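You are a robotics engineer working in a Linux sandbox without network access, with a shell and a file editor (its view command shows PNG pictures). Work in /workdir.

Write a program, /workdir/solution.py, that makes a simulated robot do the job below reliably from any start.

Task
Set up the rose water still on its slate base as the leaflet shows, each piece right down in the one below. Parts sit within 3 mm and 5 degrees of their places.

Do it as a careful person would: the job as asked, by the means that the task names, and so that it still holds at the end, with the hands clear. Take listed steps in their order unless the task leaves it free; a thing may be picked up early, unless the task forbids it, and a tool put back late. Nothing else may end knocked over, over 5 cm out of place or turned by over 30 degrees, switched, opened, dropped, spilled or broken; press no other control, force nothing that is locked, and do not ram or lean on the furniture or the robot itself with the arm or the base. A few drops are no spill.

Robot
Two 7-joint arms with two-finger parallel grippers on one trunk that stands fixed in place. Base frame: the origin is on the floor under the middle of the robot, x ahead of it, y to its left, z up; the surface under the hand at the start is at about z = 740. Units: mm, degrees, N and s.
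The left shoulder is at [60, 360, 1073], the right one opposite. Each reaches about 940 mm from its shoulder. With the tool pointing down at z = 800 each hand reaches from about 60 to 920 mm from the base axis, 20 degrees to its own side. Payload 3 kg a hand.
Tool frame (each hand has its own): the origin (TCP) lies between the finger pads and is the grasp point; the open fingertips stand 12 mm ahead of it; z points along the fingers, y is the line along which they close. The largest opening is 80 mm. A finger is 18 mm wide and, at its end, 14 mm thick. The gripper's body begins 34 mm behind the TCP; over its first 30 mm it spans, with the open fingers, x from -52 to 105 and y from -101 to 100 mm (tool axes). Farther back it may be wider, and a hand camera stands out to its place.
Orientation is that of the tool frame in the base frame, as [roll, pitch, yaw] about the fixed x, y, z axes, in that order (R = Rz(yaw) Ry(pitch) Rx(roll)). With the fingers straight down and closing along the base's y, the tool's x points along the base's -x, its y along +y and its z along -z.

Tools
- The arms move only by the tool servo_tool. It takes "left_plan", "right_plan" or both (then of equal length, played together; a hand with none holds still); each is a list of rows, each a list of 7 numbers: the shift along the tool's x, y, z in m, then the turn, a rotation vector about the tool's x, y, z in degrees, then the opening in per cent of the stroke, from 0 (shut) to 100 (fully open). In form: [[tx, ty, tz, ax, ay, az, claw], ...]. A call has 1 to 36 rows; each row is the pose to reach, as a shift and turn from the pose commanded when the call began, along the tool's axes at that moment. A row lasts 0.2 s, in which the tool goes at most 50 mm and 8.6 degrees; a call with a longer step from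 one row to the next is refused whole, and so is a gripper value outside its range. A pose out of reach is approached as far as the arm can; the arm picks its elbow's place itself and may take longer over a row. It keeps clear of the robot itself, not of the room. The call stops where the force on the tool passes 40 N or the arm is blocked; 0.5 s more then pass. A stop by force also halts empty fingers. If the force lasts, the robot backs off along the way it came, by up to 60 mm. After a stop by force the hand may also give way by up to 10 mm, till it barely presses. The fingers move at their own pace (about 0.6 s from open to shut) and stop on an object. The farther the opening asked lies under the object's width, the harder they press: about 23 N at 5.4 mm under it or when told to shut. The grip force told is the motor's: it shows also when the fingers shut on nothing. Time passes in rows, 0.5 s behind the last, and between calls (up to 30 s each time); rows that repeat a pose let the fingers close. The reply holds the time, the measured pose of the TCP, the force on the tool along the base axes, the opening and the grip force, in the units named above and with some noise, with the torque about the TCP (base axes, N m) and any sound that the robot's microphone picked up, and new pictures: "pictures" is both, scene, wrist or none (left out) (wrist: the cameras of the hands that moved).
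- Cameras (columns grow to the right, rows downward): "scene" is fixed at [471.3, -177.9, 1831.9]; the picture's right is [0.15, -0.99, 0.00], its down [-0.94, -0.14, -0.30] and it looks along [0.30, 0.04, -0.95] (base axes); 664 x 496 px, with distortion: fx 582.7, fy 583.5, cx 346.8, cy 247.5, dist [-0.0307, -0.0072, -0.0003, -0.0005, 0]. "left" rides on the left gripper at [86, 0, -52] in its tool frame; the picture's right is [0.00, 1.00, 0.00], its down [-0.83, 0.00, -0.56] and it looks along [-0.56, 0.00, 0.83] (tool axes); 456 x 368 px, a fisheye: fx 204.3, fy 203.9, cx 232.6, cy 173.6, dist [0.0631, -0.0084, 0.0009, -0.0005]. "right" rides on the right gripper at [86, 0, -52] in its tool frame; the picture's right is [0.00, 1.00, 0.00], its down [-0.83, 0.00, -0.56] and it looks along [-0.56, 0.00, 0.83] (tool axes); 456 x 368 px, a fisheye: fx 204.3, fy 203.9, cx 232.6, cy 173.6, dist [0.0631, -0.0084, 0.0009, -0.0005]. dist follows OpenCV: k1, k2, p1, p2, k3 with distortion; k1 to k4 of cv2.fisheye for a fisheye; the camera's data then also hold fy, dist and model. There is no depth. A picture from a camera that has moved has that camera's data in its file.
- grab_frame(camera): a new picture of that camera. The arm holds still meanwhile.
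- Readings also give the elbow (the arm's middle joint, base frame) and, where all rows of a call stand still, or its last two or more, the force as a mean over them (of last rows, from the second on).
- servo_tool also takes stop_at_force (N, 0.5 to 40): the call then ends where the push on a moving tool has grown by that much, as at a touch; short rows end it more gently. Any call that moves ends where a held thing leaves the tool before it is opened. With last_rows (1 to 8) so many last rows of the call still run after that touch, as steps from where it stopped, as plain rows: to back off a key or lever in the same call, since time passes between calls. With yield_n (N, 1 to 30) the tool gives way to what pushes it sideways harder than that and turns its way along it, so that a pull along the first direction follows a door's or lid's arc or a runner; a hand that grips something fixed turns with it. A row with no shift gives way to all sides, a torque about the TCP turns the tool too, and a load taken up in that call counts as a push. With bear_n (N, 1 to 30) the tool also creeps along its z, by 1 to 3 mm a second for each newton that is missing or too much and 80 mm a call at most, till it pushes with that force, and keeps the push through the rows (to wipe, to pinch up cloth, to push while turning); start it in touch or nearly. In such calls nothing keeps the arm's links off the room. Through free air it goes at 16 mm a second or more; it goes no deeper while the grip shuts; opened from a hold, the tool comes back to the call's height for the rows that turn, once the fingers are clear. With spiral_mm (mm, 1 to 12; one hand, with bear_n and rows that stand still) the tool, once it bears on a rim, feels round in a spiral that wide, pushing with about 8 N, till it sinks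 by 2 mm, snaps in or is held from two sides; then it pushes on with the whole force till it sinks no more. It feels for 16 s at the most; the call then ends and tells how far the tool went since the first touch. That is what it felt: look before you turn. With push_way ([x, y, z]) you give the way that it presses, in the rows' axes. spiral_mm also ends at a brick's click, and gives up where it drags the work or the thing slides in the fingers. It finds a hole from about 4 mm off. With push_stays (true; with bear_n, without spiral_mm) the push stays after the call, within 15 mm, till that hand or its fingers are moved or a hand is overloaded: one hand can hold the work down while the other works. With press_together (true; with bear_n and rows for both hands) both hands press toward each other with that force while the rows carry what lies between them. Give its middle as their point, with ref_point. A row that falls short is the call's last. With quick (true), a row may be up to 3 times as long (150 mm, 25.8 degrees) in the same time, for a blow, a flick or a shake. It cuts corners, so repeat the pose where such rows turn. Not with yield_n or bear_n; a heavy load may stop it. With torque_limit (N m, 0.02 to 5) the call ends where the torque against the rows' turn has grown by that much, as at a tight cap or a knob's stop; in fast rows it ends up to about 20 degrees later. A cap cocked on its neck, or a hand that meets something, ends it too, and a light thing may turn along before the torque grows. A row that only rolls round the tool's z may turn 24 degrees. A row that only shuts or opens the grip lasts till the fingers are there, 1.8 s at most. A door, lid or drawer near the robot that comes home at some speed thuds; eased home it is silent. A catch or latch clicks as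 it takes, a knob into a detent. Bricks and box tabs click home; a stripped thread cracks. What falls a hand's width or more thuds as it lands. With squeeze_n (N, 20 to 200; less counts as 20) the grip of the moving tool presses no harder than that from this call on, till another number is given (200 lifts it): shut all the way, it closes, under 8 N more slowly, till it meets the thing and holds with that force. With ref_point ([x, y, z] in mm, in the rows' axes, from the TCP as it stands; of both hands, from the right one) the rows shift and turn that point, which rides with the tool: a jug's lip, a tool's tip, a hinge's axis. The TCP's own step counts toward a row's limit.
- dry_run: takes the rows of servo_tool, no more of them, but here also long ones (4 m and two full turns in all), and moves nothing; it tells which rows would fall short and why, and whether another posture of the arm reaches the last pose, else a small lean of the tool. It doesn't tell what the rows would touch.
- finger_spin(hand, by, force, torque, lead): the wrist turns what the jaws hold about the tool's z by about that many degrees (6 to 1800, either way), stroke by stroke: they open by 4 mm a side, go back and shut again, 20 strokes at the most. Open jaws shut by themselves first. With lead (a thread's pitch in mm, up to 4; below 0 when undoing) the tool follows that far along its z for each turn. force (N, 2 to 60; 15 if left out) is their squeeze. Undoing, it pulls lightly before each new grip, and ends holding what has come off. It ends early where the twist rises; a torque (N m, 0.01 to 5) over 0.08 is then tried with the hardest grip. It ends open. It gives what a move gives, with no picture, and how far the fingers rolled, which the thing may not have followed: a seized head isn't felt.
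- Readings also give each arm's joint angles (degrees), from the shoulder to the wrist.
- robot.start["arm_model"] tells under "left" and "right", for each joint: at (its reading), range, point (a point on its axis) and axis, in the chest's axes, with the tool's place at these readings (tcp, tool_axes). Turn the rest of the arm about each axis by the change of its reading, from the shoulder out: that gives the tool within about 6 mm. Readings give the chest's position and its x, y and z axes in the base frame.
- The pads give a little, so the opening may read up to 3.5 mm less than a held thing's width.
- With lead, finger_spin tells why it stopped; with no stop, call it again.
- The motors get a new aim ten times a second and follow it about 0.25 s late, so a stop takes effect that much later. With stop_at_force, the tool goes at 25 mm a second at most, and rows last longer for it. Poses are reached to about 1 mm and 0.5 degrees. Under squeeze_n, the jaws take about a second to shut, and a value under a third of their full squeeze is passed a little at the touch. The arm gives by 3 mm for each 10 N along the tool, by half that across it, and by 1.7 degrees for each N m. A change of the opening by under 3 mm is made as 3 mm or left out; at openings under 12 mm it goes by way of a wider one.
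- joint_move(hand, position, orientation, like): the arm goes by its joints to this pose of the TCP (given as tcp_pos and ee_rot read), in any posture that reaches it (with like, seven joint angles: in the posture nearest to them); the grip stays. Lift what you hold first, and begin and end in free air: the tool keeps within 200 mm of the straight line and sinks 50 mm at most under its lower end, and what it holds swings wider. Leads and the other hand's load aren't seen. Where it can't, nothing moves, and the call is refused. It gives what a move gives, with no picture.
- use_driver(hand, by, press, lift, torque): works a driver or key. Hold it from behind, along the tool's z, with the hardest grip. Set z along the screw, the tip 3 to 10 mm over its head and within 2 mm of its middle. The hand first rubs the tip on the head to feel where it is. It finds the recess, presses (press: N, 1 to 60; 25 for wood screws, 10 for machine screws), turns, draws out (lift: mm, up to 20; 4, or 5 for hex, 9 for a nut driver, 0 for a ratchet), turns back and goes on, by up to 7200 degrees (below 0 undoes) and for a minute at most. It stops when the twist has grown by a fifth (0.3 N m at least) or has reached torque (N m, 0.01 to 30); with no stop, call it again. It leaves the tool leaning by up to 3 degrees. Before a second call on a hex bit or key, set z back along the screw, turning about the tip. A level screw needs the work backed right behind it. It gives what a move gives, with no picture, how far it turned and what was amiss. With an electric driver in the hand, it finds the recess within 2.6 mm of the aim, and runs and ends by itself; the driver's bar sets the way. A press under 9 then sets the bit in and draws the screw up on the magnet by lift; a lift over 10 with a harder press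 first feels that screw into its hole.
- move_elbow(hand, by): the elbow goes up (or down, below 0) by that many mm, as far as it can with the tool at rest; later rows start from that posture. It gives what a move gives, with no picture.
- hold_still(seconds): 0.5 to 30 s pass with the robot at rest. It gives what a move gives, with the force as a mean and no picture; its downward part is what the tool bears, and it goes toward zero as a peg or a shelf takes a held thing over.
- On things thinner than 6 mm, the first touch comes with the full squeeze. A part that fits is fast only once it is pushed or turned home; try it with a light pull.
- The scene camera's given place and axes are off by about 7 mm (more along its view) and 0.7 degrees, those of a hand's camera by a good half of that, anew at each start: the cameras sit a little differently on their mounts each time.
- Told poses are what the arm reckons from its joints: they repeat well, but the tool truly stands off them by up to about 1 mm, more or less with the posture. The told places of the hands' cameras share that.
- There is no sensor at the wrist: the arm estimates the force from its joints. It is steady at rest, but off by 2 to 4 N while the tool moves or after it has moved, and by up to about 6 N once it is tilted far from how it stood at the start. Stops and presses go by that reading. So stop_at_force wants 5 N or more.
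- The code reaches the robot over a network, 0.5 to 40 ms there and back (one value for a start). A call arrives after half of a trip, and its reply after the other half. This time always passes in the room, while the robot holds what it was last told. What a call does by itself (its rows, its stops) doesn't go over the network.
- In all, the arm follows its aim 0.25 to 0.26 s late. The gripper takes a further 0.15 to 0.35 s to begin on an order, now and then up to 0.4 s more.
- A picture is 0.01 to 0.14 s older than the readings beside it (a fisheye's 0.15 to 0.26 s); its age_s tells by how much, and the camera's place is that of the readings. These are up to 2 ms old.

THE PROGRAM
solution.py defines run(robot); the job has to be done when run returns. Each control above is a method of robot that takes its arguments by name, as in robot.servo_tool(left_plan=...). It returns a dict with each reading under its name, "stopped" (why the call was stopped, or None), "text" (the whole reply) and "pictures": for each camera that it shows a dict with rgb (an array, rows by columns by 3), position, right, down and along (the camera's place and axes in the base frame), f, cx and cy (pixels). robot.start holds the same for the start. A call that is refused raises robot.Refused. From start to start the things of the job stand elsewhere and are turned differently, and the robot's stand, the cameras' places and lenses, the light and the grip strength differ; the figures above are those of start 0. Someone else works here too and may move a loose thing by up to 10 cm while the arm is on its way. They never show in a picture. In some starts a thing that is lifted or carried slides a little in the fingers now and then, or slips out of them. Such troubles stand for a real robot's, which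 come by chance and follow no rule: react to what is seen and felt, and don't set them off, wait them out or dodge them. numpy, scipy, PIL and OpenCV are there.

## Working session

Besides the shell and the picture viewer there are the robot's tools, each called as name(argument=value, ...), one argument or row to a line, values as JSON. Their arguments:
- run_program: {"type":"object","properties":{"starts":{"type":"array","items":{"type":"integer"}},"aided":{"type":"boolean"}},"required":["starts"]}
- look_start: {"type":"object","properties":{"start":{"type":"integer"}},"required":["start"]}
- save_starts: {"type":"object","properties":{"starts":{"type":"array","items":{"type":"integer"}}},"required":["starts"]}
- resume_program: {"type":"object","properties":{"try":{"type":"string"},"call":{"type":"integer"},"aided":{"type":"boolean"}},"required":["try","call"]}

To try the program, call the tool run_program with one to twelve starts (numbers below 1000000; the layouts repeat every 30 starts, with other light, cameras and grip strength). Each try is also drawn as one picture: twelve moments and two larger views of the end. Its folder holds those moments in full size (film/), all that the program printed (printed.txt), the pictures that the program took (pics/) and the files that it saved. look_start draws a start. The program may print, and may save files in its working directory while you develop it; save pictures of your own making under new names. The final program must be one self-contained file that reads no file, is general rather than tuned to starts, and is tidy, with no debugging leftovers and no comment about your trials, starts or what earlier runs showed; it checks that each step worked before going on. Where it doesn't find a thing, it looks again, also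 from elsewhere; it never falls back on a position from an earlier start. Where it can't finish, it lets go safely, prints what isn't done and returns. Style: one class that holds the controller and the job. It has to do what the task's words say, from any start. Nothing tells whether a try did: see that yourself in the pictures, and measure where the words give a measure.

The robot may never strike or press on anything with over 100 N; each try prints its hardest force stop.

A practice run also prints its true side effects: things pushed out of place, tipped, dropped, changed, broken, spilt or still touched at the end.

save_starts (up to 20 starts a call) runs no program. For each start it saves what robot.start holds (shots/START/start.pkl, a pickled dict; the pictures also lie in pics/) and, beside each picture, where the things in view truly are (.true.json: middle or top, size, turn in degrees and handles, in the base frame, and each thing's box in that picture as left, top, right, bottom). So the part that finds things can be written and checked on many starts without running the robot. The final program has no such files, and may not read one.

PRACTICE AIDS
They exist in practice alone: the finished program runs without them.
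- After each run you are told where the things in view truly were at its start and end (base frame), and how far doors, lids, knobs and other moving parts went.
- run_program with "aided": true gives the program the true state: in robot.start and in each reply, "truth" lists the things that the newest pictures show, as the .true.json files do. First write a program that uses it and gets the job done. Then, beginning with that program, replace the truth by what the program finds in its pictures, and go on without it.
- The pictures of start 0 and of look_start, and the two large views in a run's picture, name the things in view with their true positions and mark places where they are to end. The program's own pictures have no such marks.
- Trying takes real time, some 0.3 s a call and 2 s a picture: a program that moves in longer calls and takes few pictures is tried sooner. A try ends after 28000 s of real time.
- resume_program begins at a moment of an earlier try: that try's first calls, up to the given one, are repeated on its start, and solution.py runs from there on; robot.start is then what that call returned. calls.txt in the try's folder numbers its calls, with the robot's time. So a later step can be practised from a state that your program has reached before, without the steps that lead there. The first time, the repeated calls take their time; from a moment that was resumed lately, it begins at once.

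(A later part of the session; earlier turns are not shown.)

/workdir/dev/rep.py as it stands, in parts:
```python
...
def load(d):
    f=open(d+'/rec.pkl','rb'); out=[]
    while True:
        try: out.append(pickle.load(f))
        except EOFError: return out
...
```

```bash
cd /workdir; cat src/5job.py
```

```text
    # ---------------------------------------------------------------- taking stock

    def survey(self, height=1000):
        """Pictures of the whole table, by each hand from its own side."""
        views = []
        for hand, side in HANDS.items():
            self.use(hand)
            self.opening[hand] = 80.0
            for x, y in SURVEY:
                if self.travel(hand, (np.array([x, side * y, height], float), tool_axes(0))):
                    views.append(self.look(hand))
        return views

    def inspect(self, place, hand=None):
        """Close pictures of a place from three sides, by a given hand or by the nearer one."""
        hand, views = hand or ('left' if place[1] > 0 else 'right'), []
        self.use(hand)
        self.opening[hand] = 80.0
        way, lift = (place - self.shoulder[hand]) * (1, 1, 0), max(0, place[2] - TABLE - 60)
        p = self.shoulder[hand] + unit(way) * min(np.linalg.norm(way), 770 - .15 * lift)
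        for yaw in (-75, 0, 75):
            if self.travel(hand, self.facing(hand, (*p[:2], TABLE + 160 + lift), yaw * HANDS[hand])):
                views.append(self.look(hand))
        return views

    def calibrate(self, hand, views):
        """Measures how the hand's camera sits, from three sides of the slate. Returns the new views."""
        slate = self.things['slate']
        near = self.inspect(slate.p, hand)
        views = near + self.best_views([v for v in views if v.hand == hand], slate, 2)
        self.fit(views, [slate], [], TURNED, (12, 12, 8, 8, 5), mount=self.mount[hand])
        self.things = self.with_slate(slate.p, slate.R)
        self.fit(views, [self.things[n] for n in ('slate', *RINGS)], [], TURNED, (4, 3, 3, 2, 2),
                 mount=self.mount[hand])
        if self.things['slate'].match < .55:
            raise Setback('the slate was not where it had been seen')
        return near

    def find(self, views, layer, name, stances=None, least=GOOD_MATCH):
        """Enters the thing's best place among the known things, if it is a good one."""
        self.things.pop(name, None)
        for thing in self.search(views, layer, name, list(self.things.values()), stances):
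            if thing.match > least:
                self.things[name] = thing
        return self.things.get(name)

    def find_fixtures(self, views):
        """Finds the slate and the leaflets, and with the slate's help calibrates the cameras."""
        layer = self.colour_layers(views)
        self.things, self.table_end = {}, self.find_table_end(layer)
        if not self.find(views, layer, 'slate', least=.15):
            raise Setback('the slate was not found')
        for k, leaflet in enumerate(self.search(views, layer, 'leaflet', [], keep=4)):
            if k == 0 or (leaflet.match > .5 and abs(leaflet.p[1] - self.things['leaflet'].p[1]) > 450):
                self.things.setdefault('leaflet' if k == 0 else 'other leaflet', leaflet)
        views = views + [view for hand in ('right', 'left') for view in self.calibrate(hand, views)]
        for leaflet in (t for t in self.things.values() if t.name == 'leaflet'):
            self.settle(self.best_views(views, leaflet), leaflet, [], 9)
        return views

    def still_there(self, views, name, least=SURE_MATCH):
        """Tells whether a known thing shows where it stood."""
        if name not in self.things:
            return False
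        trial = self.copy(self.things[name])
        self.settle(self.best_views(views, trial), trial, [t for t in self.things.values() if t.name != name], 4)
        self.note('there', trial, self.things[name])
        return trial.match * self.trust(trial, views) > least

    def check_still(self, views, layer):
        """Follows the slate if it was moved, and strikes off the seated parts that are gone."""
        before = self.things['slate']
        if not self.still_there(views, 'slate'):
            stances = [(TABLE, turn('z', a) @ before.R) for a in range(-80, 81, 5)]
            for slate in self.search(views, layer, 'slate', [], stances):
                if slate.match > GOOD_MATCH:
                    swing = slate.R @ before.R.T
                    for thing in [self.things[name] for name in (*RINGS, *self.seated)]:
                        thing.p, thing.R = slate.p + swing @ (thing.p - before.p), swing @ thing.R
                    self.things['slate'] = slate
        for stack in STACKS:
            for name in (name for name in reversed(stack) if name in self.seated):
                middle, least = self.centre(self.things[name]), least_match(name)
                if self.still_there(views, name, least) or self.still_there(self.inspect(middle), name, least):
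                    break
                self.seated.remove(name)
                self.last_places[name] = middle

    def find_at_seat(self, views, name):
        """Looks for a part that stands in its seat, or askew on it."""
        if name not in self.phantoms() or not all(seat in RINGS or seat in self.seated for seat in seats_of(name)):
            return False
        target, others = self.seat_pose(name, self.things), [t for t in self.things.values() if t.name != name]
        views = self.best_views(views + self.inspect(self.centre(target)), target, 4)
        if name == 'pipe':
            part = self.pipe_pose(views, target, others)
        else:
            trials = [self.thing(name, target.p + share * PARTS[name].depth * UP) for share in (0, .5, 1)]
            part = self.best_pose(views, trials, others, 4)
        part.match *= self.trust(part, views)
        self.note('atseat', part, target)
        if part.match > SURE_MATCH:
            self.things[name] = target if self.agree(part, target, 3, 3) else part
            self.things[name].match = part.match
        return part.match > SURE_MATCH

    def find_block(self, views, layer):
        cooler = self.things.get('coil cooler')
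        if not cooler or abs(cooler.p[2] - TABLE - COOLER_IN_BLOCK) > 1:
            return self.find(views, layer, 'cooler block')
        trials = [self.thing('cooler block', (*cooler.p[:2], TABLE), turn('z', a)) for a in range(0, 90, 10)]
        for trial in trials:
            self.fit(self.best_views(views, trial), [trial], [cooler], (1, 1, 0, 0, 0, 10))
        self.things['cooler block'] = max(trials, key=lambda t: t.match)
        return self.things['cooler block']

    def find_loose_things(self, views, layer):
        """Looks for all that is neither seated nor still where it stood. Returns the names of these."""
        settled = self.seated | (ORNAMENTS & self.things.keys())
        lost = {name: self.things.get(name) for name in FINDING_ORDER
                if name not in settled and (name in self.last_places or not self.still_there(views, name))}
        self.things = {name: thing for name, thing in self.things.items() if name not in lost}
        for name, before in lost.items():
            if name == 'cooler block':
                found = self.find_block(views, layer)
            elif self.find_at_seat(views, name) or name == 'pipe' and name in self.last_places:
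                continue
            else:
                found = self.find(views, layer, name, least={'rose': .2, 'pipe': SURE_MATCH}.get(name, GOOD_MATCH))
            if found and name == 'pipe':
                self.things['pipe rest'] = self.thing('pipe rest', found.p - PIPE_IN_REST * UP, found.R)
            if before and not found and name not in PARTS:
                self.things[name] = before
            if found: self.note('found', found)
        return list(lost)

    def find_fallen(self, views, layer, name):
        """Looks closely for a part that does not clearly stand upright, in all ways that it can lie."""
        standing = self.things.pop(name, None)
        if standing and standing.match > SURE_MATCH + .05:
            self.things[name] = standing
            return
        others, looked, found = list(self.things.values()), [], []
        guesses = self.search_fallen(views, layer, name, others) + ([standing] if standing else [])
        places = [self.centre(t) for t in sorted(guesses, key=lambda t: -t.match) if t.match > FAINT_MATCH]
        places.insert(1, self.last_places.get(name))
        for place in places:
            if place is not None and all(np.linalg.norm((place - other)[:2]) > 60 for other in looked):
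                looked.append(place)
                near = self.inspect(np.r_[place[:2], TABLE]) or views
                found += self.search_fallen(near, self.colour_layers(near), name, others, place)
                for trial in found[-3:]: self.note('close', trial)
                if any(t.match > SURE_MATCH + .05 for t in found):
                    break
        best = max(found, key=lambda t: t.match, default=None)
        if best and best.match > max(GOOD_MATCH, least_match(name)):
            self.things[name] = best
            self.note('fallen', best)

    def take_stock(self, attempt):
        """Looks over the table and finds everything on it."""
        for hand in HANDS if attempt else ():
            self.park(hand)
        views = self.survey(1000 - 45 * (attempt % 3))
        if not self.calibrated:
            views = self.find_fixtures(views)
            self.calibrated = True
        layer = self.colour_layers(views)
        self.check_still(views, layer)
        for name in self.find_loose_things(views, layer):
            if attempt and name in PARTS:
                self.find_fallen(views, layer, name)
        missing = [name for name in PARTS if name not in self.things]
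        if missing:
            raise Setback('not found: ' + ', '.join(missing))

    # ---------------------------------------------------------------- handling

    def agree(self, thing, other, distance, tilt):
        """Tells whether two poses of a thing lie within so many mm and degrees."""
        return (np.linalg.norm(self.centre(thing) - self.centre(other)) < distance
                and thing.R[:, 2] @ other.R[:, 2] > np.cos(np.radians(tilt)))

    def reach_for(self, plan):
        """Brings the open fingers round the part, after a look from above. Returns that view."""
        hand, part, tool, planned = plan.hand, plan.part, plan.take, self.copy(plan.part)
        self.use(hand)
        self.opening[hand] = plan.width + FINGER_PLAY
        self.go(hand, tool)
        view = self.look(hand)
        self.settle([view], part, self.scenery(), 8)
        self.note('hover', part, planned)
        if part.match < GOOD_MATCH:
            part.p, part.R = planned.p, planned.R
            self.misses.append(planned)
            raise Moved(f'the {part.name} is not where it was')
        p, R = carried(tool, planned, part)
        near = backed_off((p, R))
        above = np.r_[near[0][:2], self.pose(hand)[0][2]], R
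        rows = self.spaced([self.pose(hand), above], 8) + self.spaced([above, near, (p, R)], 4)
        if not self.servo(hand, rows, stop_at_force=8) and np.linalg.norm(self.pose(hand)[0] - p) > 2:
            if not self.shift(hand, p - self.pose(hand)[0], 1.5, stop_at_force=8):
                self.shift(hand, 60 * UP, 10)
                raise Setback(f'the hand met something on its way down to the {part.name}')
        if part.name == 'pipe' and has_fallen(part) and not self.shift(hand, -8 * UP, 1, stop_at_force=5):
            self.shift(hand, UP, 1)
        return view

    def take(self, plan):
        """Grips the part with the tool pose planned for it, and measures how it sits in the fingers.

        The fingers centre a standing part, so its picture also tells how far the camera sits to one side.
        """
        hand, part = plan.hand, plan.part
        point = (plan.take[0] - part.p) @ part.R
        views = [self.reach_for(plan), self.look(hand)]
        trial = self.copy(part)
        self.settle(views[1:], trial, [t for t in self.scenery() if t is not part], 6)
        self.note('low', trial, part)
        if trial.match < FAINT_MATCH:
            self.shift(hand, 60 * UP, 10)
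            raise Moved(f'the {part.name} was gone when the fingers came down')
        planned = self.copy(part)  # dev
        mount = self.mount[hand] if is_upright(part) else None
        if is_upright(part):
            self.fit(views, [part], self.scenery(), STANDING, (6, 5, 4, 3, 2, 2), mount=mount, mount_slack=MOUNT_PLACE)
        self.set_jaws(hand, 0, squeeze_n=GRIPS[part.name].squeeze)
        if abs(self.gap(hand) - plan.width + 1) > 4:
            self.set_jaws(hand, plan.width + FINGER_PLAY + 6)
            self.shift(hand, 60 * UP, 10)
            raise Setback(f'the fingers did not close on the {part.name}')
        p, R = self.pose(hand)
        part.p = part.p + R[:, 1] * ((p - part.p - part.R @ point) @ R[:, 1])
        self.fit([self.look(hand)], [part], self.scenery(), GRIPPED, (6, 5, 4, 3, 2, 2), frame=(p, R),
                 mount=mount, mount_slack=MOUNT_SIDE)
        self.note('grip', part, planned)
        self.hold(hand, part)
        self.origin = self.copy(part), self.pose(hand)
        self.last_places.pop(part.name, None)

    def hand_over(self, plan, via):
        """Holds the pipe out by its leg, and lets the other hand take it by its slope."""
        giver, taker, pipe, receipt = plan.hand, plan.onward.hand, plan.part, plan.onward
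        self.go(giver, plan.put, via)
        self.opening[taker] = 40.0
        p, R = carried(receipt.take, receipt.part, pipe)
        self.go(taker, (p - 100 * R[:, 2], R))
        for back in (35, 0):
            self.measure_load([self.look(giver), self.look(taker)], widely=True)
            p, R = carried(receipt.take, receipt.part, pipe)
            self.servo(taker, self.spaced([self.pose(taker), (p - back * R[:, 2], R)], 4), stop_at_force=8)
        self.set_jaws(taker, 0, squeeze_n=GRIPS['pipe'].squeeze)
        caught = abs(self.gap(taker) - receipt.width + 1) < 4
        if caught:
            self.hold(taker, pipe)
            spot = (self.free_spots(pipe, self.scenery()) or [self.centre(self.origin[0])])[0]
            place = self.laid('pipe', spot, self.seat_pose('pipe', self.things).R)
            self.origin = place, self.tool_for(place, 0)
        idle = giver if caught else taker
        self.set_jaws(idle, 60)
        self.shift(idle, -80 * self.pose(idle)[1][:, 2], 10)
        self.measure_load([self.look(hand) for hand in (OTHER_HAND[idle], idle)], widely=True)
        self.park(idle)
        if not caught:
            raise Setback('the second hand missed the pipe')

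    def let_go(self, hand):
        width, self.held = self.gap(hand), None
        self.set_jaws(hand, width + FINGER_PLAY + 1)
        p, R = backed_off(self.pose(hand))
        self.servo(hand, self.spaced([self.pose(hand), (p, R), (p + 25 * UP, R)], 10))

    def measure_load(self, views, widely=False):
        """Measures how the part sits in the fingers now; it may have slid down or tipped in them.

        Widely, it also allows for a pipe that has rolled in them.
        """
        hand, part = self.held.hand, self.held.part
        (p, R), (taken, (p0, R0)) = self.pose(hand), self.origin
        gripped = self.thing(part.name, p + R @ R0.T @ (taken.p - p0), R @ R0.T @ taken.R)
        least, best = least_match(part.name), None
        guesses = [self.copy(part)] + ([self.trace_held_pipe(views)] if widely else [])
        for tilt in (0, 7, -7, 15, -15, 25, -25):
            swing = spin(tilt * R[:, 1])
            trials = [self.thing(part.name, p + swing @ (gripped.p - p) - drop * UP, swing @ gripped.R)
                      for drop in range(0, 25, 3)]
            for trial in trials if part.name == 'pipe' else ():
                self.slide(views[-1:], trial, [], 12, 1.5, trial.R.T[:1])
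            for trial in trials + guesses * (tilt == 0):
                self.fit(views, [trial], [], IN_HAND, (5, 3, 2, 2), frame=(p, R))
                change = min(np.linalg.norm(self.centre(trial) - self.centre(t)) + angle_between(trial.R, t.R)
                             for t in (gripped, part))
                trial.cost = (.001 if widely else .004) * change - trial.match
                best = cheapest([best, trial])
            if -best.cost > least + .12:
                break
        self.note('load', best, part)
        if -best.cost > least - .02:
            part.p, part.R = best.p, best.R
            self.hold(hand, part)

    def measure_seat(self, name, views):
        """Measures the piece, or for the pipe the two pieces, that the part goes into."""
        for seat in (self.things[n] for n in seats_of(name)):
            trial = self.copy(seat)
            self.settle(views, trial, [t for t in self.things.values() if t is not seat], 4)
            self.note('seat', trial, seat)
            if trial.match < least_match(seat.name):
                raise Moved(f'the {seat.name} is not where it was')
            seat.p = trial.p

    def post_watcher(self, hand, thing):
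        """Sets the hand where its camera sees the thing's flat side."""
        middle = self.centre(thing)
        yaws = [bearing(middle - self.shoulder[hand]) - HANDS[hand] * a for a in (0, 20, 40)]
        for yaw in sorted(yaws, key=lambda a: max(.6, abs(turn('z', a)[:, 0] @ thing.R[:, 0]))):
            self.opening[hand] = 80.0
            if self.travel(hand, (middle - 290 * turn('z', yaw)[:, 0] + 50 * UP, tool_axes(yaw, 24))):
                return
        raise Setback(f'the {hand} hand found no place to watch from')

    def watch(self, hand):
        """A picture by the watching hand, lined up with the parts of the still as they were measured."""
        view, still = self.look(hand), [self.things[name] for name in PARTS if name in self.seated]
        view.mount = view.mount.copy()
        self.fit([view], still[2:], still, FIXED, (4, 3, 2, 2), mount=view.mount)
        self.note('watch %s' % (view.mount - self.mount[hand]).round(1))
        return view

    def tool_for(self, target, lift):
        """The tool pose that holds the load in line with the target, so far above it."""
        part, (p, R) = self.held.part, self.pose(self.held.hand)
        if part.shape.round:
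            swing = np.degrees(np.cross(part.R[:, 2], target.R[:, 2]))
        else:
            swing = Rotation.from_matrix(target.R @ part.R.T).as_rotvec(degrees=True)
        swing = spin(swing * (np.linalg.norm(swing) > .5))
        return target.p + lift * UP + swing @ (p - part.p), swing @ R

    def bring(self, target, lift):
        hand = self.held.hand
        goal = self.tool_for(target, lift)
        over = np.r_[goal[0][:2], max(goal[0][2], self.pose(hand)[0][2])], goal[1]
        self.servo(hand, self.spaced([self.pose(hand), over], 8) + self.spaced([over, goal], 4), stop_at_force=8)

    def press_down(self, target, force=6):
        """Lowers the load till it bears on something. Returns how far it then stands above the target."""
        part = self.held.part
        self.shift(self.held.hand, target.p - 6 * UP - part.p, 1, stop_at_force=force)
        return part.p[2] - target.p[2]

    def centring(self, target):
        """A shift within a joint's play toward the stack's axis, so that the joints' offsets do not add up."""
        for ring, stack in zip(RINGS, STACKS):
            if target.name in stack:
                drift = (self.things[ring].p - target.p) * (1, 1, 0)
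                return unit(drift) * min(.5 * np.linalg.norm(drift), .6) * (target.name != 'pipe')

    def insert(self, plan, via):
        """Carries the held part to its seat and sets it right down in it."""
        hand, part, tool = plan.hand, plan.part, plan.put
        name, depth, side_views = part.name, PARTS[part.name].depth, []
        across = 62 * tool[1][:, 1] * (1, 1, 0)
        for side in sorted((across, -across), key=lambda way: way @ (tool[0] - (via or plan.take)[0])):
            if self.travel(hand, (tool[0] + side + (depth + 30) * UP, tool[1]), via):
                side_views.append(self.look(hand))
                via = None
        self.go(hand, (tool[0] + (depth + 24) * UP, tool[1]))
        if name == 'pipe':
            self.post_watcher(OTHER_HAND[hand], part)
        for count, nudge in enumerate(NUDGES):
            views = [self.look(hand)]
            if name == 'pipe':
                self.measure_seat(name, side_views + views)
                self.measure_load(views + [self.watch(OTHER_HAND[hand])], widely=count > 1)
            else:
                self.measure_load(views)
                self.measure_seat(name, side_views + views)
            target = self.seat_pose(name, self.things)
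            target.p += turn('z', bearing(-tool[1][:, 0])) @ (*nudge, 0) if count else self.centring(target)
            self.bring(target, depth + 5)
            short = self.press_down(target)
            self.note('press', part, target)
            if 1.5 < short and abs(short - depth) > 2:
                short = self.press_down(target, 10)
                self.note('press2', part, target)
            if name == 'pipe' and short < 3.5:
                self.measure_load([self.look(hand), self.watch(OTHER_HAND[hand])])
                short = np.linalg.norm(part.p - target.p) if self.agree(part, target, 3.5, 3) else depth / 2
            if short < -4:
                raise Setback(f'the {name} met no seat')
            if short < min(3.5, depth / 2):
                self.pressed_home.append(name)
                return
            self.shift(hand, max(8, depth + 14 - short) * UP, 4)
        raise Setback(f'the {name} did not go into its seat')

    def sits_right(self, part, hand):
        """Tells whether a part that was let go stands upright where it was pressed home."""
        views, others = [self.look(hand)], [t for t in self.scenery() if t is not part]
        target, trial = self.seat_pose(part.name, self.things), self.copy(part)
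        if part.name == 'pipe':
            views.append(self.watch(OTHER_HAND[hand]))
            trial = self.pipe_pose(views, part, others)
        else:
            self.fit(views, [trial], others, LOOSE, (6, 4, 3, 2, 2))
        self.note('placed', trial, target)
        ray = unit(self.centre(target) - views[-1].p)
        trial.p -= ray * np.clip((self.centre(trial) - self.centre(target)) @ ray, -4, 4)
        part.p, part.R = np.r_[part.p[:2], target.p[2]], target.R
        doubt = 1 + .5 * (self.pressed_home.count(part.name) - 1)
        return trial.match > least_match(part.name) and self.agree(trial, target, 3.5 * doubt, 4.5 * doubt)

    @contextmanager
    def trying(self, hand, tool):
        """Makes later plans shun a hold with which the enclosed steps fail."""
        try:
            yield
        except Moved:
            raise
        except Setback:
            self.failed_holds[hand].append(tool)
            raise

    def transfer(self, plan):
        """Takes a part and puts it in its seat or, if the plan has a target, on the table there."""
        hand, part, via = plan.hand, plan.part, self.plan_via(plan)
        swing = plan.put[1] @ plan.take[1].T
        released = self.thing(part.name, plan.put[0] + swing @ (part.p - plan.take[0]), swing @ part.R)
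        self.note('plan', part, plan)
        with self.trying(hand, plan.take):
            self.take(plan)
            self.seated.discard(part.name)
            self.shift(hand, 16 * UP, 4)
        if plan.onward:
            with self.trying(hand, plan.put):
                self.hand_over(plan, via)
            plan, hand, via = plan.onward, plan.onward.hand, None
            plan.part = part
        with self.trying(hand, plan.put):
            if plan.target:
                self.go(hand, (plan.put[0] + 24 * UP, plan.put[1]), via)
                self.set_down(released)
                part.p, part.R = plan.target.p, plan.target.R
                return
            self.insert(plan, via)
        self.let_go(hand)
        if not self.sits_right(part, hand):
            del self.things[part.name]
            self.last_places[part.name] = self.centre(part)
            raise Setback(f'the {part.name} does not sit right')
        self.seated.add(part.name)

    def set_down(self, place):
        """Lets the held part down at a place close below it."""
        hand, part = self.held.hand, self.held.part
        if part.shape.round:
            self.measure_load([self.look(hand)])
        self.bring(place, 16)
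        if self.press_down(place) > 3:
            self.press_down(place, 10)
        self.let_go(hand)
        part.p[2], part.R = place.p[2], place.R
        self.last_places[part.name] = self.centre(part)

    def shift_slate(self, plan):
        """Draws the slate a little nearer by its large ring."""
        hand = plan.hand
        self.take(plan)
        self.held, start = None, self.pose(hand)
        goal = start[0] + plan.put[0] - plan.take[0], plan.put[1]
        self.servo(hand, self.spaced([start, goal], 3), stop_at_force=25)
        self.let_go(hand)
        view, trials = self.look(hand), []
        ring = plan.target.p + plan.target.R @ RINGS['large ring']
        for angle in range(-24, 25, 3):
            R = turn('z', angle) @ self.things['slate'].R
            trials.append(self.thing('slate', ring - R @ RINGS['large ring'], R))
            self.settle([view], trials[-1], [], 8)
        slate = max(trials, key=lambda t: t.match)
        self.note('shift', slate, plan.target)
        self.things = self.with_slate(slate.p, slate.R)

    # ---------------------------------------------------------------- the job

    def remaining(self):
        return [name for name in PARTS if name not in self.seated]

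    def make_ready(self, name):
        """Moves things till the part can go straight to its seat. Returns the plan for that."""
        for _ in range(9):
            plan = self.plan_next(name)
            if not plan:
                break
            if not plan.target:
                return plan
            self.transfer(plan)
        self.misses.append(self.things[name])
        raise Setback(f'no way was found to move the {name}')

    def build(self):
        if not self.seated and not self.slate_shifted:
            plan = self.plan_slate_shift()
            if plan:
                self.slate_shifted = True
                self.shift_slate(plan)
        for name in self.remaining()[1:]:
            plan = self.plan_part(name)
            if plan and plan.target:
                self.transfer(plan)
        for _ in range(2 * len(PARTS)):
            if not self.remaining():
                return
            name = self.remaining()[0]
            plan = self.make_ready(name)
            if name == self.remaining()[0]:
                self.transfer(plan)
        raise Setback('the parts keep getting in each other\'s way')

    def free_hands(self):
        """Puts a held part back where it came from, and opens fingers that have lost theirs."""
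        if self.held:
            place, (p, R) = self.origin
            if self.held.part.name == 'pipe':
                self.use(self.held.hand)
            self.go(self.held.hand, (p + 40 * UP, R))
            self.set_down(place)
        for hand in HANDS:
            if self.opening[hand] == 0:
                self.shift(hand, 30 * UP, 10)
                self.opening[hand] = 80.0

    def retire(self):
        """Lets go of what is still held, on whatever lies below it if need be, and takes the hands clear."""
        with suppress(Setback, self.robot.Refused):
            self.free_hands()
        with suppress(Setback, self.robot.Refused):
            if self.held:
                hand = self.held.hand
                self.shift(hand, (TABLE - self.pose(hand)[0][2]) * UP, 4, stop_at_force=6)
                self.let_go(hand)
        for hand in HANDS:
            with suppress(Setback, self.robot.Refused):
                self.park(hand)

    def run(self):
        """Builds the still, and takes stock anew after each setback for as long as that leads to a new grip."""
        fruitless = 0
        for attempt in range(MOST_ATTEMPTS):
            last_grip = self.origin
            try:
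                self.free_hands()
                self.take_stock(attempt)
                self.build()
                break
            except (Setback, self.robot.Refused) as setback:
                print(f'Setback: {setback}.')
                self.note(str(setback))
            fruitless = fruitless + 1 if self.origin is last_grip else 0
            if fruitless == MOST_FRUITLESS:
                break
        self.retire()
        print(f'Not done: {", ".join(self.remaining())}.' if self.remaining() else 'The still is set up.')
```

```bash
cd /workdir/dev; cat > g12.py <<'E'
from rep import *
rec=load('/workdir/runs/031_start133')
for n in range(88,102):
    nm,kw,r=rec[n]
    if nm=='grab_frame': continue
    print(n,nm,np.round(kw.get('like',[]),0),r['right_joint angles'],r['right_tcp_pos'],r['right_ee_rot'],r['stopped'])
print(rec[0]['arm_model']['right']['range'])
print(rec[96][2]['text'][:600])
E
python3 g12.py
```

```text
88 servo_tool [] [6.0, -29.0, -6.6, 144.6, -3.5, 64.3, 3.1] [449.4, -368.8, 1089.8] [179.9, 0.0, 178.6] None
89 servo_tool [] [6.0, -29.0, -6.6, 144.6, -3.5, 64.3, 3.1] [449.4, -368.7, 1089.8] [179.9, 0.0, 178.6] None
90 servo_tool [] [5.9, -29.0, -6.6, 144.6, -3.5, 64.3, 3.1] [449.5, -368.7, 1089.7] [179.9, 0.0, 178.6] None
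91 servo_tool [] [5.9, -29.0, -6.6, 144.6, -3.5, 64.3, 3.1] [449.4, -368.8, 1089.7] [179.9, 0.0, 178.6] None
92 joint_move [  92.   42. -116.  141.   27.   72.  -27.] [5.9, -29.0, -6.6, 144.6, -3.5, 64.3, 3.1] [449.4, -368.8, 1089.8] [179.9, 0.0, 178.6] None
93 joint_move [ 82.  42. -99. 141.  23.  72. -27.] [5.9, -29.0, -6.6, 144.6, -3.5, 64.3, 3.1] [449.3, -368.7, 1089.8] [-180.0, 0.0, 178.6] None
94 joint_move [ 72.  42. -83. 141.  20.  72. -27.] [5.9, -29.0, -6.6, 144.6, -3.5, 64.3, 3.1] [449.4, -368.8, 1089.8] [179.9, 0.0, 178.6] None
95 joint_move [ 62.  42. -66. 141.  16.  72. -27.] [5.9, -29.0, -6.6, 144.6, -3.5, 64.3, 3.1] [449.2, -368.7, 1089.8] [179.9, 0.0, 178.6] None
96 joint_move [ 52.  42. -50. 141.  12.  72. -27.] [5.9, -29.0, -6.6, 144.6, -3.5, 64.3, 3.1] [449.3, -368.7, 1089.8] [179.9, 0.0, 178.6] None
97 joint_move [ 42.  42. -33. 141.   8.  72. -27.] [5.9, -29.0, -6.6, 144.6, -3.5, 64.3, 3.1] [449.4, -368.9, 1089.7] [179.9, 0.0, 178.6] None
98 joint_move [ 32.  42. -17. 141.   4.  72. -27.] [5.9, -29.0, -6.6, 144.6, -3.5, 64.3, 3.1] [449.4, -368.7, 1089.8] [179.9, 0.0, 178.6] None
99 joint_move [ 22.  42.   0. 141.   0.  72. -27.] [5.9, -29.0, -6.6, 144.6, -3.5, 64.3, 3.1] [449.4, -368.7, 1089.8] [179.9, 0.0, 178.6] None
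100 servo_tool [] [38.8, 59.5, 7.8, 52.2, -25.8, 91.2, -37.6] [628.1, 72.1, 885.0] [-179.9, -28.9, -93.7] None
[[-164.0, 164.0], [-99.0, 99.0], [-164.0, 164.0], [6.0, 174.0], [-164.0, 164.0], [-33.0, 179.0], [-209.0, 119.0]]
time_s: 180.8
left_tcp_pos: [429.5, 510.6, 1089.7]
left_ee_rot: [-180.0, 0.1, -158.3]
left_contact_force: [-0.8, -0.1, -1.6]
left_torque: [0.0, 0.04, 0.09]
left_finger_gap: 73.4
left_gripper_force: 0.1
left_joint angles: [-16.7, -27.2, -5.0, 143.3, -2.6, 63.7, 1.8]
left_elbow: [-10.0, 345.9, 1391.9]
right_tcp_pos: [449.3, -368.7, 1089.8]
right_ee_rot: [179.9, 0.0, 178.6]
right_contact_force: [-1.0, 0.4, -1.0]
right_torque: [-0.07, -0.07, -0.16]
right_finger_gap: 80.0
right_gripper_force: 0.0
right_joint angles: [5.9, -29.0, -6.6, 144.6, -3.5, 64.3, 3.1]
right_elbow: [-20.0, -378.2, 1389.0]
che
```

```bash
cd /workdir; cat src/3plan.py
```

```text
    # ---------------------------------------------------------------- planning

    def posture(self, hand, p, R):
        """The arm with its elbow up, for rows of tool poses: its joints' places and its leeway."""
        shoulder, z = self.shoulder[hand], R[..., 2]
        flange = p - HAND_LENGTH * z
        out = unit((flange - shoulder) * (1, 1, 0))
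        left = np.cross(UP, out)
        aside = (z * left).sum(-1, keepdims=True)
        back = unit(np.cross(left, z))
        offset = unit(back + .45 * aside * np.cross(z, back))
        wrist = flange + WRIST_OFFSET * offset
        length = np.linalg.norm(wrist - shoulder, axis=-1)
        bend = np.arccos(np.clip((FOREARM ** 2 + length ** 2 - UPPER_ARM ** 2) / (2 * FOREARM * length), -1, 1))
        dip = np.arcsin((shoulder[2] - wrist[..., 2]) / length) + bend
        forearm = np.cos(dip)[..., None] * out - np.sin(dip)[..., None] * UP
        pitch = np.degrees(np.arctan2(-z[..., 2], (z * out).sum(-1)) - dip) - 12
        roll = np.degrees(np.arctan2(-(R[..., 0] * left).sum(-1), (R[..., 0] * back).sum(-1)))
        middle = -45 * HANDS[hand]
        roll = (roll - middle + 180) % 360 - 180
        sideways = np.abs(np.degrees(np.arcsin(aside[..., 0])))
        spare = UPPER_ARM + FOREARM - length
        return Record(wrist=wrist, hinge=np.cross(z, offset), forearm=forearm, spare=spare, sideways=sideways,
                      elbow=wrist - FOREARM * forearm - 280 * aside * left,
                      yaw=roll + middle + bearing(out),
                      fine=(spare > 4 + .3 * np.maximum(sideways - 17, 0)) & (pitch > -22)
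                      & (np.abs(roll) < 154 - sideways) & (sideways < MOST_SIDEWAYS))

    @staticmethod
    def finger_boxes(gap):
        return [(-10, 10, *sorted((side * gap / 2, side * (gap / 2 + thick))), z0, z1)
                for side in (-1, 1) for thick, z0, z1 in ((15, -8, 12), (27, -34, -14))]

    def body_points(self, hand, p, R, gap, load=None):
        """Points on the underside of hand, load, wrist, forearm and elbow for rows of tool poses."""
        fingers = [box_skin(box, 7) for box in self.finger_boxes(gap)]
        local = np.vstack([self.hand_skin] + fingers + ([] if load is None else [load]))
        arm = self.posture(hand, p, R)
        balls = [arm.wrist + side * arm.hinge - back * arm.forearm
                 for side, back in ((0, 0), (40, 0), (80, 0), (70, 70), (50, 140), (10, 200), (0, 270))]
        return np.concatenate([p[:, None] + local @ R.transpose(0, 2, 1)]
                              + [ball[:, None] + self.ball_skin for ball in balls + [arm.elbow]], 1)

    def height_map(self, things):
        heights = np.full(MAP_SIZE, TABLE, np.float32)
        for thing in things:
            points = thing.shape.skin @ thing.R.T + thing.p
            np.maximum.at(heights, self.map_cells(points), points[:, 2])
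        heights[:, :max(0, int((self.table_end - 10 - MAP_ORIGIN[1]) / MAP_STEP))] = 2000
        return heights

    @staticmethod
    def map_cells(points):
        return tuple(np.clip(np.int32((points[..., k] - MAP_ORIGIN[k]) / MAP_STEP + .5), 0, MAP_SIZE[k] - 1)
                     for k in (0, 1))

    @staticmethod
    def widened(heights, margin):
        size = 2 * int(margin / MAP_STEP) + 1
        return cv2.dilate(heights, cv2.getStructuringElement(cv2.MORPH_ELLIPSE, (size, size)))

    def grown(self, heights, margin):
        heights = self.widened(heights, margin)
        return heights + np.where(heights > TABLE + 30, margin, 1)

    def grasp(self, name, p, R, width, cost, kinds):
        """A tool pose in the part's frame, with the uses that it suits. None if the hand would touch the part."""
        skin = (self.shapes[name].skin - p) @ R
        for box in np.array(HAND_BOXES + ([] if 'plain' in kinds else self.finger_boxes(width + 6))):
            if ((skin > box[::2] - 1) & (skin < box[1::2] + 1)).all(1).any():
                return None
        usual = {'usual'} if 'plain' in kinds and tilt_of(-R) < USUAL_LEAN else set()
        return Record(p=p, R=R, width=width, lean=tilt_of(-R), cost=cost, kinds={'any', *kinds, *usual})

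    @staticmethod
    def fingertip_reach(R, way):
        """How far the fingertips' corners stand out from the TCP in a given way."""
        return 12 * abs(R[:, 2] @ way) + 9 * abs(R[:, 0] @ way)

    def round_grasps(self, name):
        """Grasps across a round part, at each of its heights and with all leans from its axis."""
        grasps = []
        for rank, (height, width) in enumerate(GRIPS[name].usual + GRIPS[name].further):
            for R in (tool_axes(0, lean) for lean in sorted(range(-174, 181, 6), key=abs)):
                plain = rank < len(GRIPS[name].usual)
                back = max(0, self.fingertip_reach(R, UP) - 12) * UP if plain else -4 * R[:, 2]
                grasps.append(self.grasp(name, height * UP + back, R, width, 2 * rank, ['plain'] * plain))
        return list(filter(None, grasps))

    def pipe_grasps(self):
        """Grasps on the pipe: from above on its slope, and from either side for when it has fallen."""
        grasps, (point, way) = [], PIPE_SLOPE
        for offset, yaw, lean, roll in product((0, 24, -32), (0, 180), range(-32, 33, 8), range(-30, 31, 6)):
            R = spin(roll * way) @ tool_axes(yaw, lean)
            p = point + offset * way + max(0, self.fingertip_reach(R, UP) - 12) * UP
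            kinds = [] if offset else ['plain'] + ['taking'] * (roll == 0 and abs(lean) < 20)
            grasps.append(self.grasp('pipe', p, R, 8, abs(offset) / 8, kinds))
        places = [LONG_LEG, SHORT_LEG] + [(point + 4 * UP + offset * way, way) for offset in (-38, -18, 0, 22, 44)]
        for place, side, end, lean, roll in product(places, (-1, 1), (-1, 1), (0, -20, 20), (0, -25, 25)):
            x, z = end * place[1], spin(roll * place[1]) @ (0, side, 0)
            R = np.c_[x, np.cross(z, x), z] @ turn('y', lean)
            for cost, depth in ((0, 6), (1, 1), (4, -4)):
                grasps.append(self.grasp('pipe', place[0] - (self.fingertip_reach(R, z) - depth) * z, R, 8,
                                         cost + (abs(lean) + abs(roll)) / 10,
                                         ['giving'] * (place is LONG_LEG and end > 0)))
        return list(filter(None, grasps))

    @staticmethod
    def eased(name, grasp):
        """The grasp as it stands when the part is let go while still tipped on the edge of its foot."""
        side = np.sign(grasp.R[0, 2])
        edge = np.array([side * SHAPES[name]['rims'][0][0], 0, 0])
        tip = turn('y', side * np.clip(grasp.lean - 26, 0, TILTS[name].settling))
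        return Record(p=edge + tip @ (grasp.p - edge), R=tip @ grasp.R, width=grasp.width)

    def holds(self, hand, part, grasps, maps):
        """Tool poses that hold the part where it is, by grasp and by turn about its axis, with costs."""
        turns = np.array([part.R @ turn('z', a) for a in (range(0, 360, 12) if part.shape.round else (0,))])
        p, R = part.p + np.array([turns @ g.p for g in grasps]), np.array([turns @ g.R for g in grasps])
        low, high = self.posture(hand, p, R), self.posture(hand, p + 60 * UP, R)
        cost = 3 * ramp(np.minimum(low.spare, high.spare), 25, 0) ** 2 + (low.sideways / 14) ** 2
        cost += (tilt_of(-R) / 20) ** 2 + .3 * ramp(np.abs(low.yaw + 45 * HANDS[hand]), 60, 160)
        cost[~(low.fine & high.fine & (tilt_of(-R) < STEEPEST))] = np.inf
        if part.shape.round:
            cost[np.abs(R[..., 2, 1]) > np.sin(np.radians(MOST_ROLL))] = np.inf
        failures = sum((np.linalg.norm(p - p0, axis=-1) < 30) & ((R * R0).sum((-2, -1)) > 2.8)
                       for p0, R0 in self.failed_holds[hand])
        cost += np.where(failures > 2, np.inf, 8 * failures)
        widths = np.array([[g.width] for g in grasps])
        for width in set(widths.ravel()):
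            fine = np.isfinite(cost) & (widths == width)
            points = self.body_points(hand, p[fine], R[fine], width + FINGER_PLAY)
            cells = self.map_cells(points)
            for heights, penalty in maps:
                cost[fine] += np.where((points[..., 2] < heights[cells]).any(1), penalty, 0)
        return p, R, cost, low.yaw

    def obstacle_maps(self, part, things):
        """Height maps with growing margins around all but what the part stands in, each with a penalty."""
        others = [t for t in things if t.name != part.name]
        span = 0 if has_fallen(part) else 75 if part.name == 'pipe' else 10
        below = [t for t in others if t.name in ('slate', 'pipe rest', 'cooler block', *RINGS, *PARTS)
                 and np.linalg.norm((t.p - part.p)[:2]) < span]
        heights = self.height_map([t for t in others if not any(t is b for b in below)])
        return [(self.grown(heights, margin), penalty)
                for margin, penalty in ((2, np.inf), (4, 20), (8, 5), (14, 2), (22, .7))]

    def takes(self, part, things, kind='usual', hands=HANDS):
        """For each hand that can get at the part: the grasps of a kind that it can use, and their holds."""
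        grasps, takes = [g for g in self.part_grasps[part.name] if kind in g.kinds], {}
        maps = self.obstacle_maps(part, things)
        for hand in hands:
            holds = self.holds(hand, part, grasps, maps)
            usable = np.flatnonzero(np.isfinite(holds[2]).any(1))
            if len(usable):
                takes[hand] = [grasps[k] for k in usable], [values[usable] for values in holds]
        return takes

    def plan_transfer(self, part, target, things, check_route=True, takes=None):
        """The cheapest way for one hand to take the part and put it at the target, or None."""
        maps, options = self.obstacle_maps(target, things), []
        righting = has_fallen(part) and is_upright(target)
        for hand, (grasps, (p0, R0, cost0, yaw0)) in (self.takes(part, things) if takes is None else takes).items():
            puts = [self.eased(part.name, g) for g in grasps] if righting else grasps
            p1, R1, cost1, yaw1 = self.holds(hand, target, puts, maps)
            for k, grasp in enumerate(grasps):
                swing = np.abs(yaw0[k][:, None] - yaw1[k])
                cost = grasp.cost + cost0[k][:, None] + cost1[k] + swing / 200
                if not has_fallen(part):
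                    cost += (grasp.lean / 14) ** 2 * ramp(swing, 60, 150)
                i, j = np.unravel_index(cost.argmin(), cost.shape)
                if np.isfinite(cost[i, j]):
                    options.append(Record(hand=hand, cost=cost[i, j], part=part, target=None, onward=None,
                                          width=grasp.width, take=(p0[k, i], R0[k, i]), put=(p1[k, j], R1[k, j])))
        if not (options and check_route):
            return cheapest(options)
        heights = self.headroom([t for t in things if t.name != part.name])
        for option in sorted(options, key=lambda o: o.cost)[:12]:
            if self.route(option.hand, option.take, option.put, heights, option.width,
                          self.load_points(part, option.take)):
                return option
        return None

    @staticmethod
    def load_points(part, tool):
        return (part.shape.skin[::7] @ part.R.T + part.p - tool[0]) @ tool[1]

    def blend(self, hand, start, goal):
        """Poses from start to goal, turning the way round that the wrist can go."""
        (p0, R0), (p1, R1) = start, goal
        swing = self.posture(hand, p1, R1).yaw - self.posture(hand, p0, R0).yaw
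        swing += np.degrees(Rotation.from_matrix(R1 @ (turn('z', swing) @ R0).T).as_rotvec()[2])
        rest = Rotation.from_matrix((turn('z', swing) @ R0).T @ R1).as_rotvec(degrees=True)
        count = int(max(np.linalg.norm((p1 - p0)[:2]) / 14, (abs(swing) + np.linalg.norm(rest)) / 4)) + 1
        return [(p0 + t * (p1 - p0), turn('z', t * swing) @ R0 @ spin(t * rest))
                for t in np.linspace(0, 1, count + 1)]

    def headroom(self, things):
        return self.widened(self.height_map(things), 18) + CARRY_CLEARANCE

    def route(self, hand, start, goal, heights, gap, load=None, via=None):
        """The lowest poses from above start to above goal that stay over a height map, or None."""
        if load is None:
            heights = np.maximum(heights, TABLE + EMPTY_HEIGHT)

        def drawn_in(pose, radius):
            p, R = pose
            way = (p - self.shoulder[hand]) * (1, 1, 0)
            if load is None:
                R = tool_axes(self.posture(hand, p, R).yaw)
            return p - unit(way) * max(0, np.linalg.norm(way) - radius), R

        detours = [[]] + [[drawn_in(start, radius), drawn_in(goal, radius)] for radius in (740, 680, 620)]
        for detour in ([[via]] if via else []) + detours:
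            stops = [start] + detour + [goal]
            p, R = (np.array(v) for v in zip(*[pose for a, b in zip(stops, stops[1:])
                                               for pose in self.blend(hand, a, b)]))
            for _ in range(2):
                points = self.body_points(hand, p, R, gap, load)
                need = p[:, 2] + (heights[self.map_cells(points)] - points[..., 2]).max(1)
                need[[0, -1]] = np.maximum(need[[0, -1]], (start[0][2], goal[0][2]))
                need = ndimage.maximum_filter1d(need, 5)
                need = ndimage.grey_closing(np.pad(need, 99), 99 if load is None else 5)[99:-99]
                climb = 20 if load is None else 45
                p[:, 2] = (need - climb * np.abs(np.subtract.outer(*[np.arange(len(p))] * 2))).max(1)
            moved = np.linalg.norm((p - start[0])[:, :2], axis=1) > 20
            moved |= np.array([angle_between(r, start[1]) > 10 for r in R])
            moved[-1] = True
            if p[:, 2].max() < 1250 and self.posture(hand, p, R).fine[moved].all():
                return list(zip(p, R))
        return None

    def plan_via(self, plan):
        """A pose to carry a part by, so that it stays low over open table and clear of the table's edge, or None."""
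        others = [t for t in self.things.values() if t is not plan.part]
        heights, room = self.headroom(others), self.room_map(others)
        load, (take, put) = self.load_points(plan.part, plan.take), (plan.take, plan.put)
        options = []
        for via in [None] + [(put[0] + distance * turn('z', way)[:, 0], put[1])
                             for distance in (120, 165) for way in range(100, 261, 20)]:
            poses = self.route(plan.hand, take, put, heights, plan.width, load, via)
            if poses:
                p = np.array([take[0]] + [p for p, _ in poses])
                fall = np.clip(p[:, 2] - take[0][2], 0, 120) / 40
                harm = 1 + 3 * ramp(p[:, 0], 750, 850) + 3 * ramp(p[:, 0], 640, 560)
                harm += ramp(room[self.map_cells(p)], 80, 30)
                steps = np.linalg.norm(np.diff(p, axis=0), axis=1)
                options.append(Record(via=via, cost=(fall * harm + .2)[1:] @ steps))
        return cheapest(options).via if options else None

    def seat_pose(self, name, things):
        """The part as it is to sit in the piece below it."""
        seat = things[PARTS[name].seat]
        if name != 'pipe':
            return self.thing(name, seat.p + seat.R[:, 2] * PARTS[name].rise)
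        high, low = (things[n].p + things[n].R[:, 2] * self.shapes[n].height for n in seats_of(name))
        return self.thing(name, (*(high + low)[:2] / 2, low[2] - PARTS[name].depth), turn('z', bearing(low - high)))

    def built_up_to(self, name, things):
        """The things as they will stand when it is this part's turn."""
        things = dict(things)
        for earlier in list(PARTS)[:list(PARTS).index(name)]:
            things[earlier] = self.seat_pose(earlier, things)
        return things

    def room_map(self, things):
        """The distance from each cell of the table to the nearest thing."""
        return cv2.distanceTransform(np.uint8(self.height_map(things) <= TABLE), cv2.DIST_L2, 5) * MAP_STEP

    def free_spots(self, part, things):
        """Places on the table where the part could stand for a while, the roomiest near it first."""
        room = self.room_map([t for t in things if t.name != part.name]) - part.shape.radius
        spots = np.array([(x, y, TABLE) for x in range(580, 841, 20) for y in range(-440, 521, 20)])
        room = room[self.map_cells(spots)]
        cost = np.linalg.norm(spots - part.p, axis=1) / 300 + 2 * ramp(room, 90, 20)
        chosen = []
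        for k in np.argsort(cost):
            if room[k] > 22 and all(np.linalg.norm(spots[k] - other) > 65 for other in chosen):
                chosen.append(spots[k])
        return chosen

    def plan_relay(self, part, now, avoid=()):
        """A transfer to a free spot from which the part can go to its seat when its turn comes."""
        later, plans = self.built_up_to(part.name, self.things), []
        target, later = self.seat_pose(part.name, later), list(later.values())
        takes = self.takes(part, now, 'any')
        spots = [spot for spot in self.free_spots(part, now + later)
                 if all(np.linalg.norm((spot - p)[:2]) > 170 for p in avoid)]
        for spot in spots[:24] if takes else ():
            stand = self.thing(part.name, spot)
            second = self.plan_transfer(stand, target, later)
            first = second and self.plan_transfer(part, stand, now, takes=takes)
            if first:
                first.target = stand
                first.cost += second.cost + np.linalg.norm(spot - part.p) / 200 + RELAY_COST
                plans.append(first)
            if len(plans) > 9:
                break
        return cheapest(plans)

    def plan_turn(self, part, now, plan_onward):
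        """A transfer that lays a fallen part so that the given planner can go on from there."""
        takes, plans = self.takes(part, now, 'any'), []
        for spot in self.free_spots(part, now)[:8] if takes else ():
            for yaw, tilt in product(range(0, 360, 60), TILTS[part.name].lying):
                laid = self.laid(part.name, spot, turn('z', yaw) @ turn('x', tilt))
                first = self.plan_transfer(part, laid, now, takes=takes)
                second = first and plan_onward(laid)
                if second:
                    first.target = laid
                    first.cost += second.cost + np.linalg.norm(spot - part.p) / 200 + RELAY_COST
                    plans.append(first)
            if len(plans) > 5:
                break
        return cheapest(plans)

    def plan_removal(self, part, now):
        """A transfer that lets a fallen part down on open table as it is turned, to settle there as it will."""
        takes = self.takes(part, now, 'any')
        for spot in self.free_spots(part, now)[:12] if takes and has_fallen(part) else ():
            place = self.laid(part.name, spot, part.R)
            plan = np.linalg.norm(place.p - part.p) > 80 and self.plan_transfer(part, place, now, takes=takes)
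            if plan:
                plan.target = place
                return plan
        return None

    def plan_righting(self, part, now):
        """A transfer that sets a fallen part upright where it lies."""
        stand = self.thing(part.name, (*self.centre(part)[:2], TABLE))
        return self.plan_transfer(part, stand, now, takes=self.takes(part, now, 'any'))

    def plan_receipts(self):
        """Transfers of the pipe to its seat from poses in the air in which the other hand may hold it out."""
        later = self.built_up_to('pipe', self.things)
        target, later, plans = self.seat_pose('pipe', later), list(later.values()), []
        heights = self.headroom(later)
        for hand, y, yaw, tilt, end in product(HANDS, (-90, 0, 90), (-30, 0, 30), (35, 45), (0, 180)):
            R = turn('z', yaw) @ turn('x', -HANDS[hand] * tilt) @ turn('z', end)
            offered = self.thing('pipe', HANDOVER + (0, y, 0) - R @ target.shape.middle, R)
            plan = self.plan_transfer(offered, target, later, takes=self.takes(offered, later, 'taking', [hand]))
            if plan:
                p, R = plan.take
                if self.route(hand, self.facing(hand, PARK[hand]), (p - 110 * R[:, 2], R), heights, 40):
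                    plans.append(plan)
        return sorted(plans, key=lambda plan: plan.cost)

    def plan_handover(self, pipe, now, receipts):
        """A transfer of the fallen pipe, by its long leg, to where the other hand takes it on."""
        takes, plans = self.takes(pipe, now, 'giving'), []
        for receipt in receipts:
            giver = OTHER_HAND[receipt.hand]
            plan = giver in takes and self.plan_transfer(pipe, receipt.part, now, takes={giver: takes[giver]})
            if plan:
                plan.onward, plan.cost = receipt, plan.cost + receipt.cost
                plans.append(plan)
        return cheapest(plans)

    def plan_aside(self, part, now):
        """A transfer that brings a part to a better place to go on from."""
        if part.name == 'pipe':
            receipts = self.plan_receipts()
            return (self.plan_handover(part, now, receipts)
                    or self.plan_turn(part, now, lambda laid: self.plan_handover(laid, now, receipts[:16]))
                    or self.plan_removal(part, now))
        relay = self.plan_relay(part, now)
        if has_fallen(part) and not (relay and relay.cost < 7 * RELAY_COST):
            return cheapest([relay, self.plan_turn(part, now, lambda laid: self.plan_righting(laid, now))])
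        return relay

    def plan_part(self, name):
        """The next transfer for a part: to its seat, or to a better place to take it from."""
        part, later, direct = self.things[name], self.built_up_to(name, self.things), None
        target, later = self.seat_pose(name, later), list(later.values())
        if not has_fallen(part):
            direct = self.plan_transfer(part, target, later)
        elif name == 'pipe':
            direct = self.plan_transfer(part, target, later, takes=self.takes(part, later, 'any'))
        if (name == 'pipe' and (direct or not has_fallen(part))) or (direct and direct.cost < 2 * RELAY_COST):
            return direct
        return cheapest([direct, self.plan_aside(part, list(self.things.values()))])

    def plan_clearing(self, name):
        """A transfer that takes a later part out of this one's way."""
        part, target, plans = self.things[name], self.seat_pose(name, self.things), []
        for other in (self.things[n] for n in self.remaining() if n not in (name, 'pipe')):
            if min(np.linalg.norm((other.p - t.p)[:2]) for t in (part, target)) < 190:
                freed = self.plan_transfer(part, target, [t for t in self.things.values() if t is not other])
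                plan = freed and self.plan_relay(other, list(self.things.values()), (part.p, target.p))
                if plan:
                    plan.cost += freed.cost
                    plans.append(plan)
        return cheapest(plans)

    def plan_freeing(self, name):
        """A transfer that begins to take away what hems a part in, be it loose parts or the top of a stack."""
        part, now = self.things[name], list(self.things.values())
        loose = sorted((n for n in self.remaining() if n not in (name, 'pipe')),
                       key=lambda n: np.linalg.norm(self.things[n].p - part.p))[:2]
        first, second = ([n for n in reversed(stack) if n in self.seated] for stack in STACKS)
        groups = [near + first[:i] + second[:j] for near in ([], loose[:1], loose[1:], loose)
                  for i in range(len(first) + 1) for j in range(len(second) + 1)]
        chances = set()
        for group in sorted(groups, key=len):
            rest = [t for t in now if t.name not in group]
            chance = sum(np.isfinite(holds[2]).sum() for _, holds in self.takes(part, rest, 'any').values())
            if group and chance not in chances and self.plan_aside(part, rest):
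                plan = self.plan_relay(self.things[group[0]], now, [part.p])
                if plan:
                    return plan
            chances.add(chance)
        return None

    def plan_next(self, name):
        """The transfer that best brings on the part whose turn it is."""
        plan = self.plan_part(name)
        if not has_fallen(self.things[name]) and name == self.remaining()[0] and not (
                plan and plan.cost < 3 * RELAY_COST):
            plan = cheapest([plan, self.plan_clearing(name)])
        return plan or self.plan_freeing(name)

    def effort(self, things):
        """How awkward the whole job is with the things standing so."""
        total = 0
        for name in PARTS:
            later = self.built_up_to(name, things)
            target, others = self.seat_pose(name, later), list(later.values())
            cost = getattr(self.plan_transfer(things[name], target, others, False), 'cost', 100)
            if cost > 2 * RELAY_COST and name != 'pipe':
                cost = min(cost, 2 * RELAY_COST + getattr(self.plan_transfer(target, target, others, False),
                                                          'cost', 100))
            total += cost
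        return total

    def with_slate(self, p, R):
        things = dict(self.things, slate=self.thing('slate', p, R))
        things.update({name: self.thing(name, p + R @ offset) for name, offset in RINGS.items()})
        return things

    def plan_slate_shift(self):
        """A small shift of the slate by its large ring, if the job is out of easy reach without one."""
        slate, ring = self.things['slate'], self.things['large ring']
        limit = self.effort(self.things) - 2 * RELAY_COST
        if limit < 20:
            return None
        others = [t for t in self.things.values() if t.name != 'slate' and t.name not in RINGS]
        heights, best = self.grown(self.height_map(others), 8), None
        for way in range(120, 241, 20):
            for angle in (0, -18, 18):
                for length in (40, 25):
                    shift = turn('z', way)[:, 0] * length
                    sweep = np.vstack([slate.p + t * shift + slate.shape.skin[::3] @ (turn('z', t * angle) @ slate.R).T
                                       for t in (.3, .6, 1)])
                    if (heights[self.map_cells(sweep)] < TABLE + 5).all():
                        things = self.with_slate(slate.p + shift, turn('z', angle) @ slate.R)
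                        plan = self.plan_slide(ring, things['large ring'], angle, others)
                        cost = plan.cost + self.effort(things) + abs(angle) / 6 if plan else np.inf
                        if cost < limit:
                            best, limit = plan, cost
                            best.target = things['slate']
                        break
        return best

    def plan_slide(self, ring, target, angle, others):
        """A hold on the ring that can follow it over the table to the target."""
        grasps, options = [g for g in self.part_grasps[ring.name] if 'usual' in g.kinds], []
        ends = ring, self.thing(ring.name, target.p, turn('z', angle) @ ring.R)
        maps = self.obstacle_maps(ring, others)
        for hand in HANDS:
            (p0, R0, cost0, yaw0), (p1, R1, cost1, yaw1) = (self.holds(hand, t, grasps, maps) for t in ends)
            cost = cost0 + cost1 + np.where(abs(yaw1 - yaw0) > 90, np.inf, 0)
            k = np.unravel_index(cost.argmin(), cost.shape)
            options.append(Record(hand=hand, cost=cost[k], part=ring, width=grasps[0].width,
                                  take=(p0[k], R0[k]), put=(p1[k], R1[k])))
        return cheapest(options)
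```

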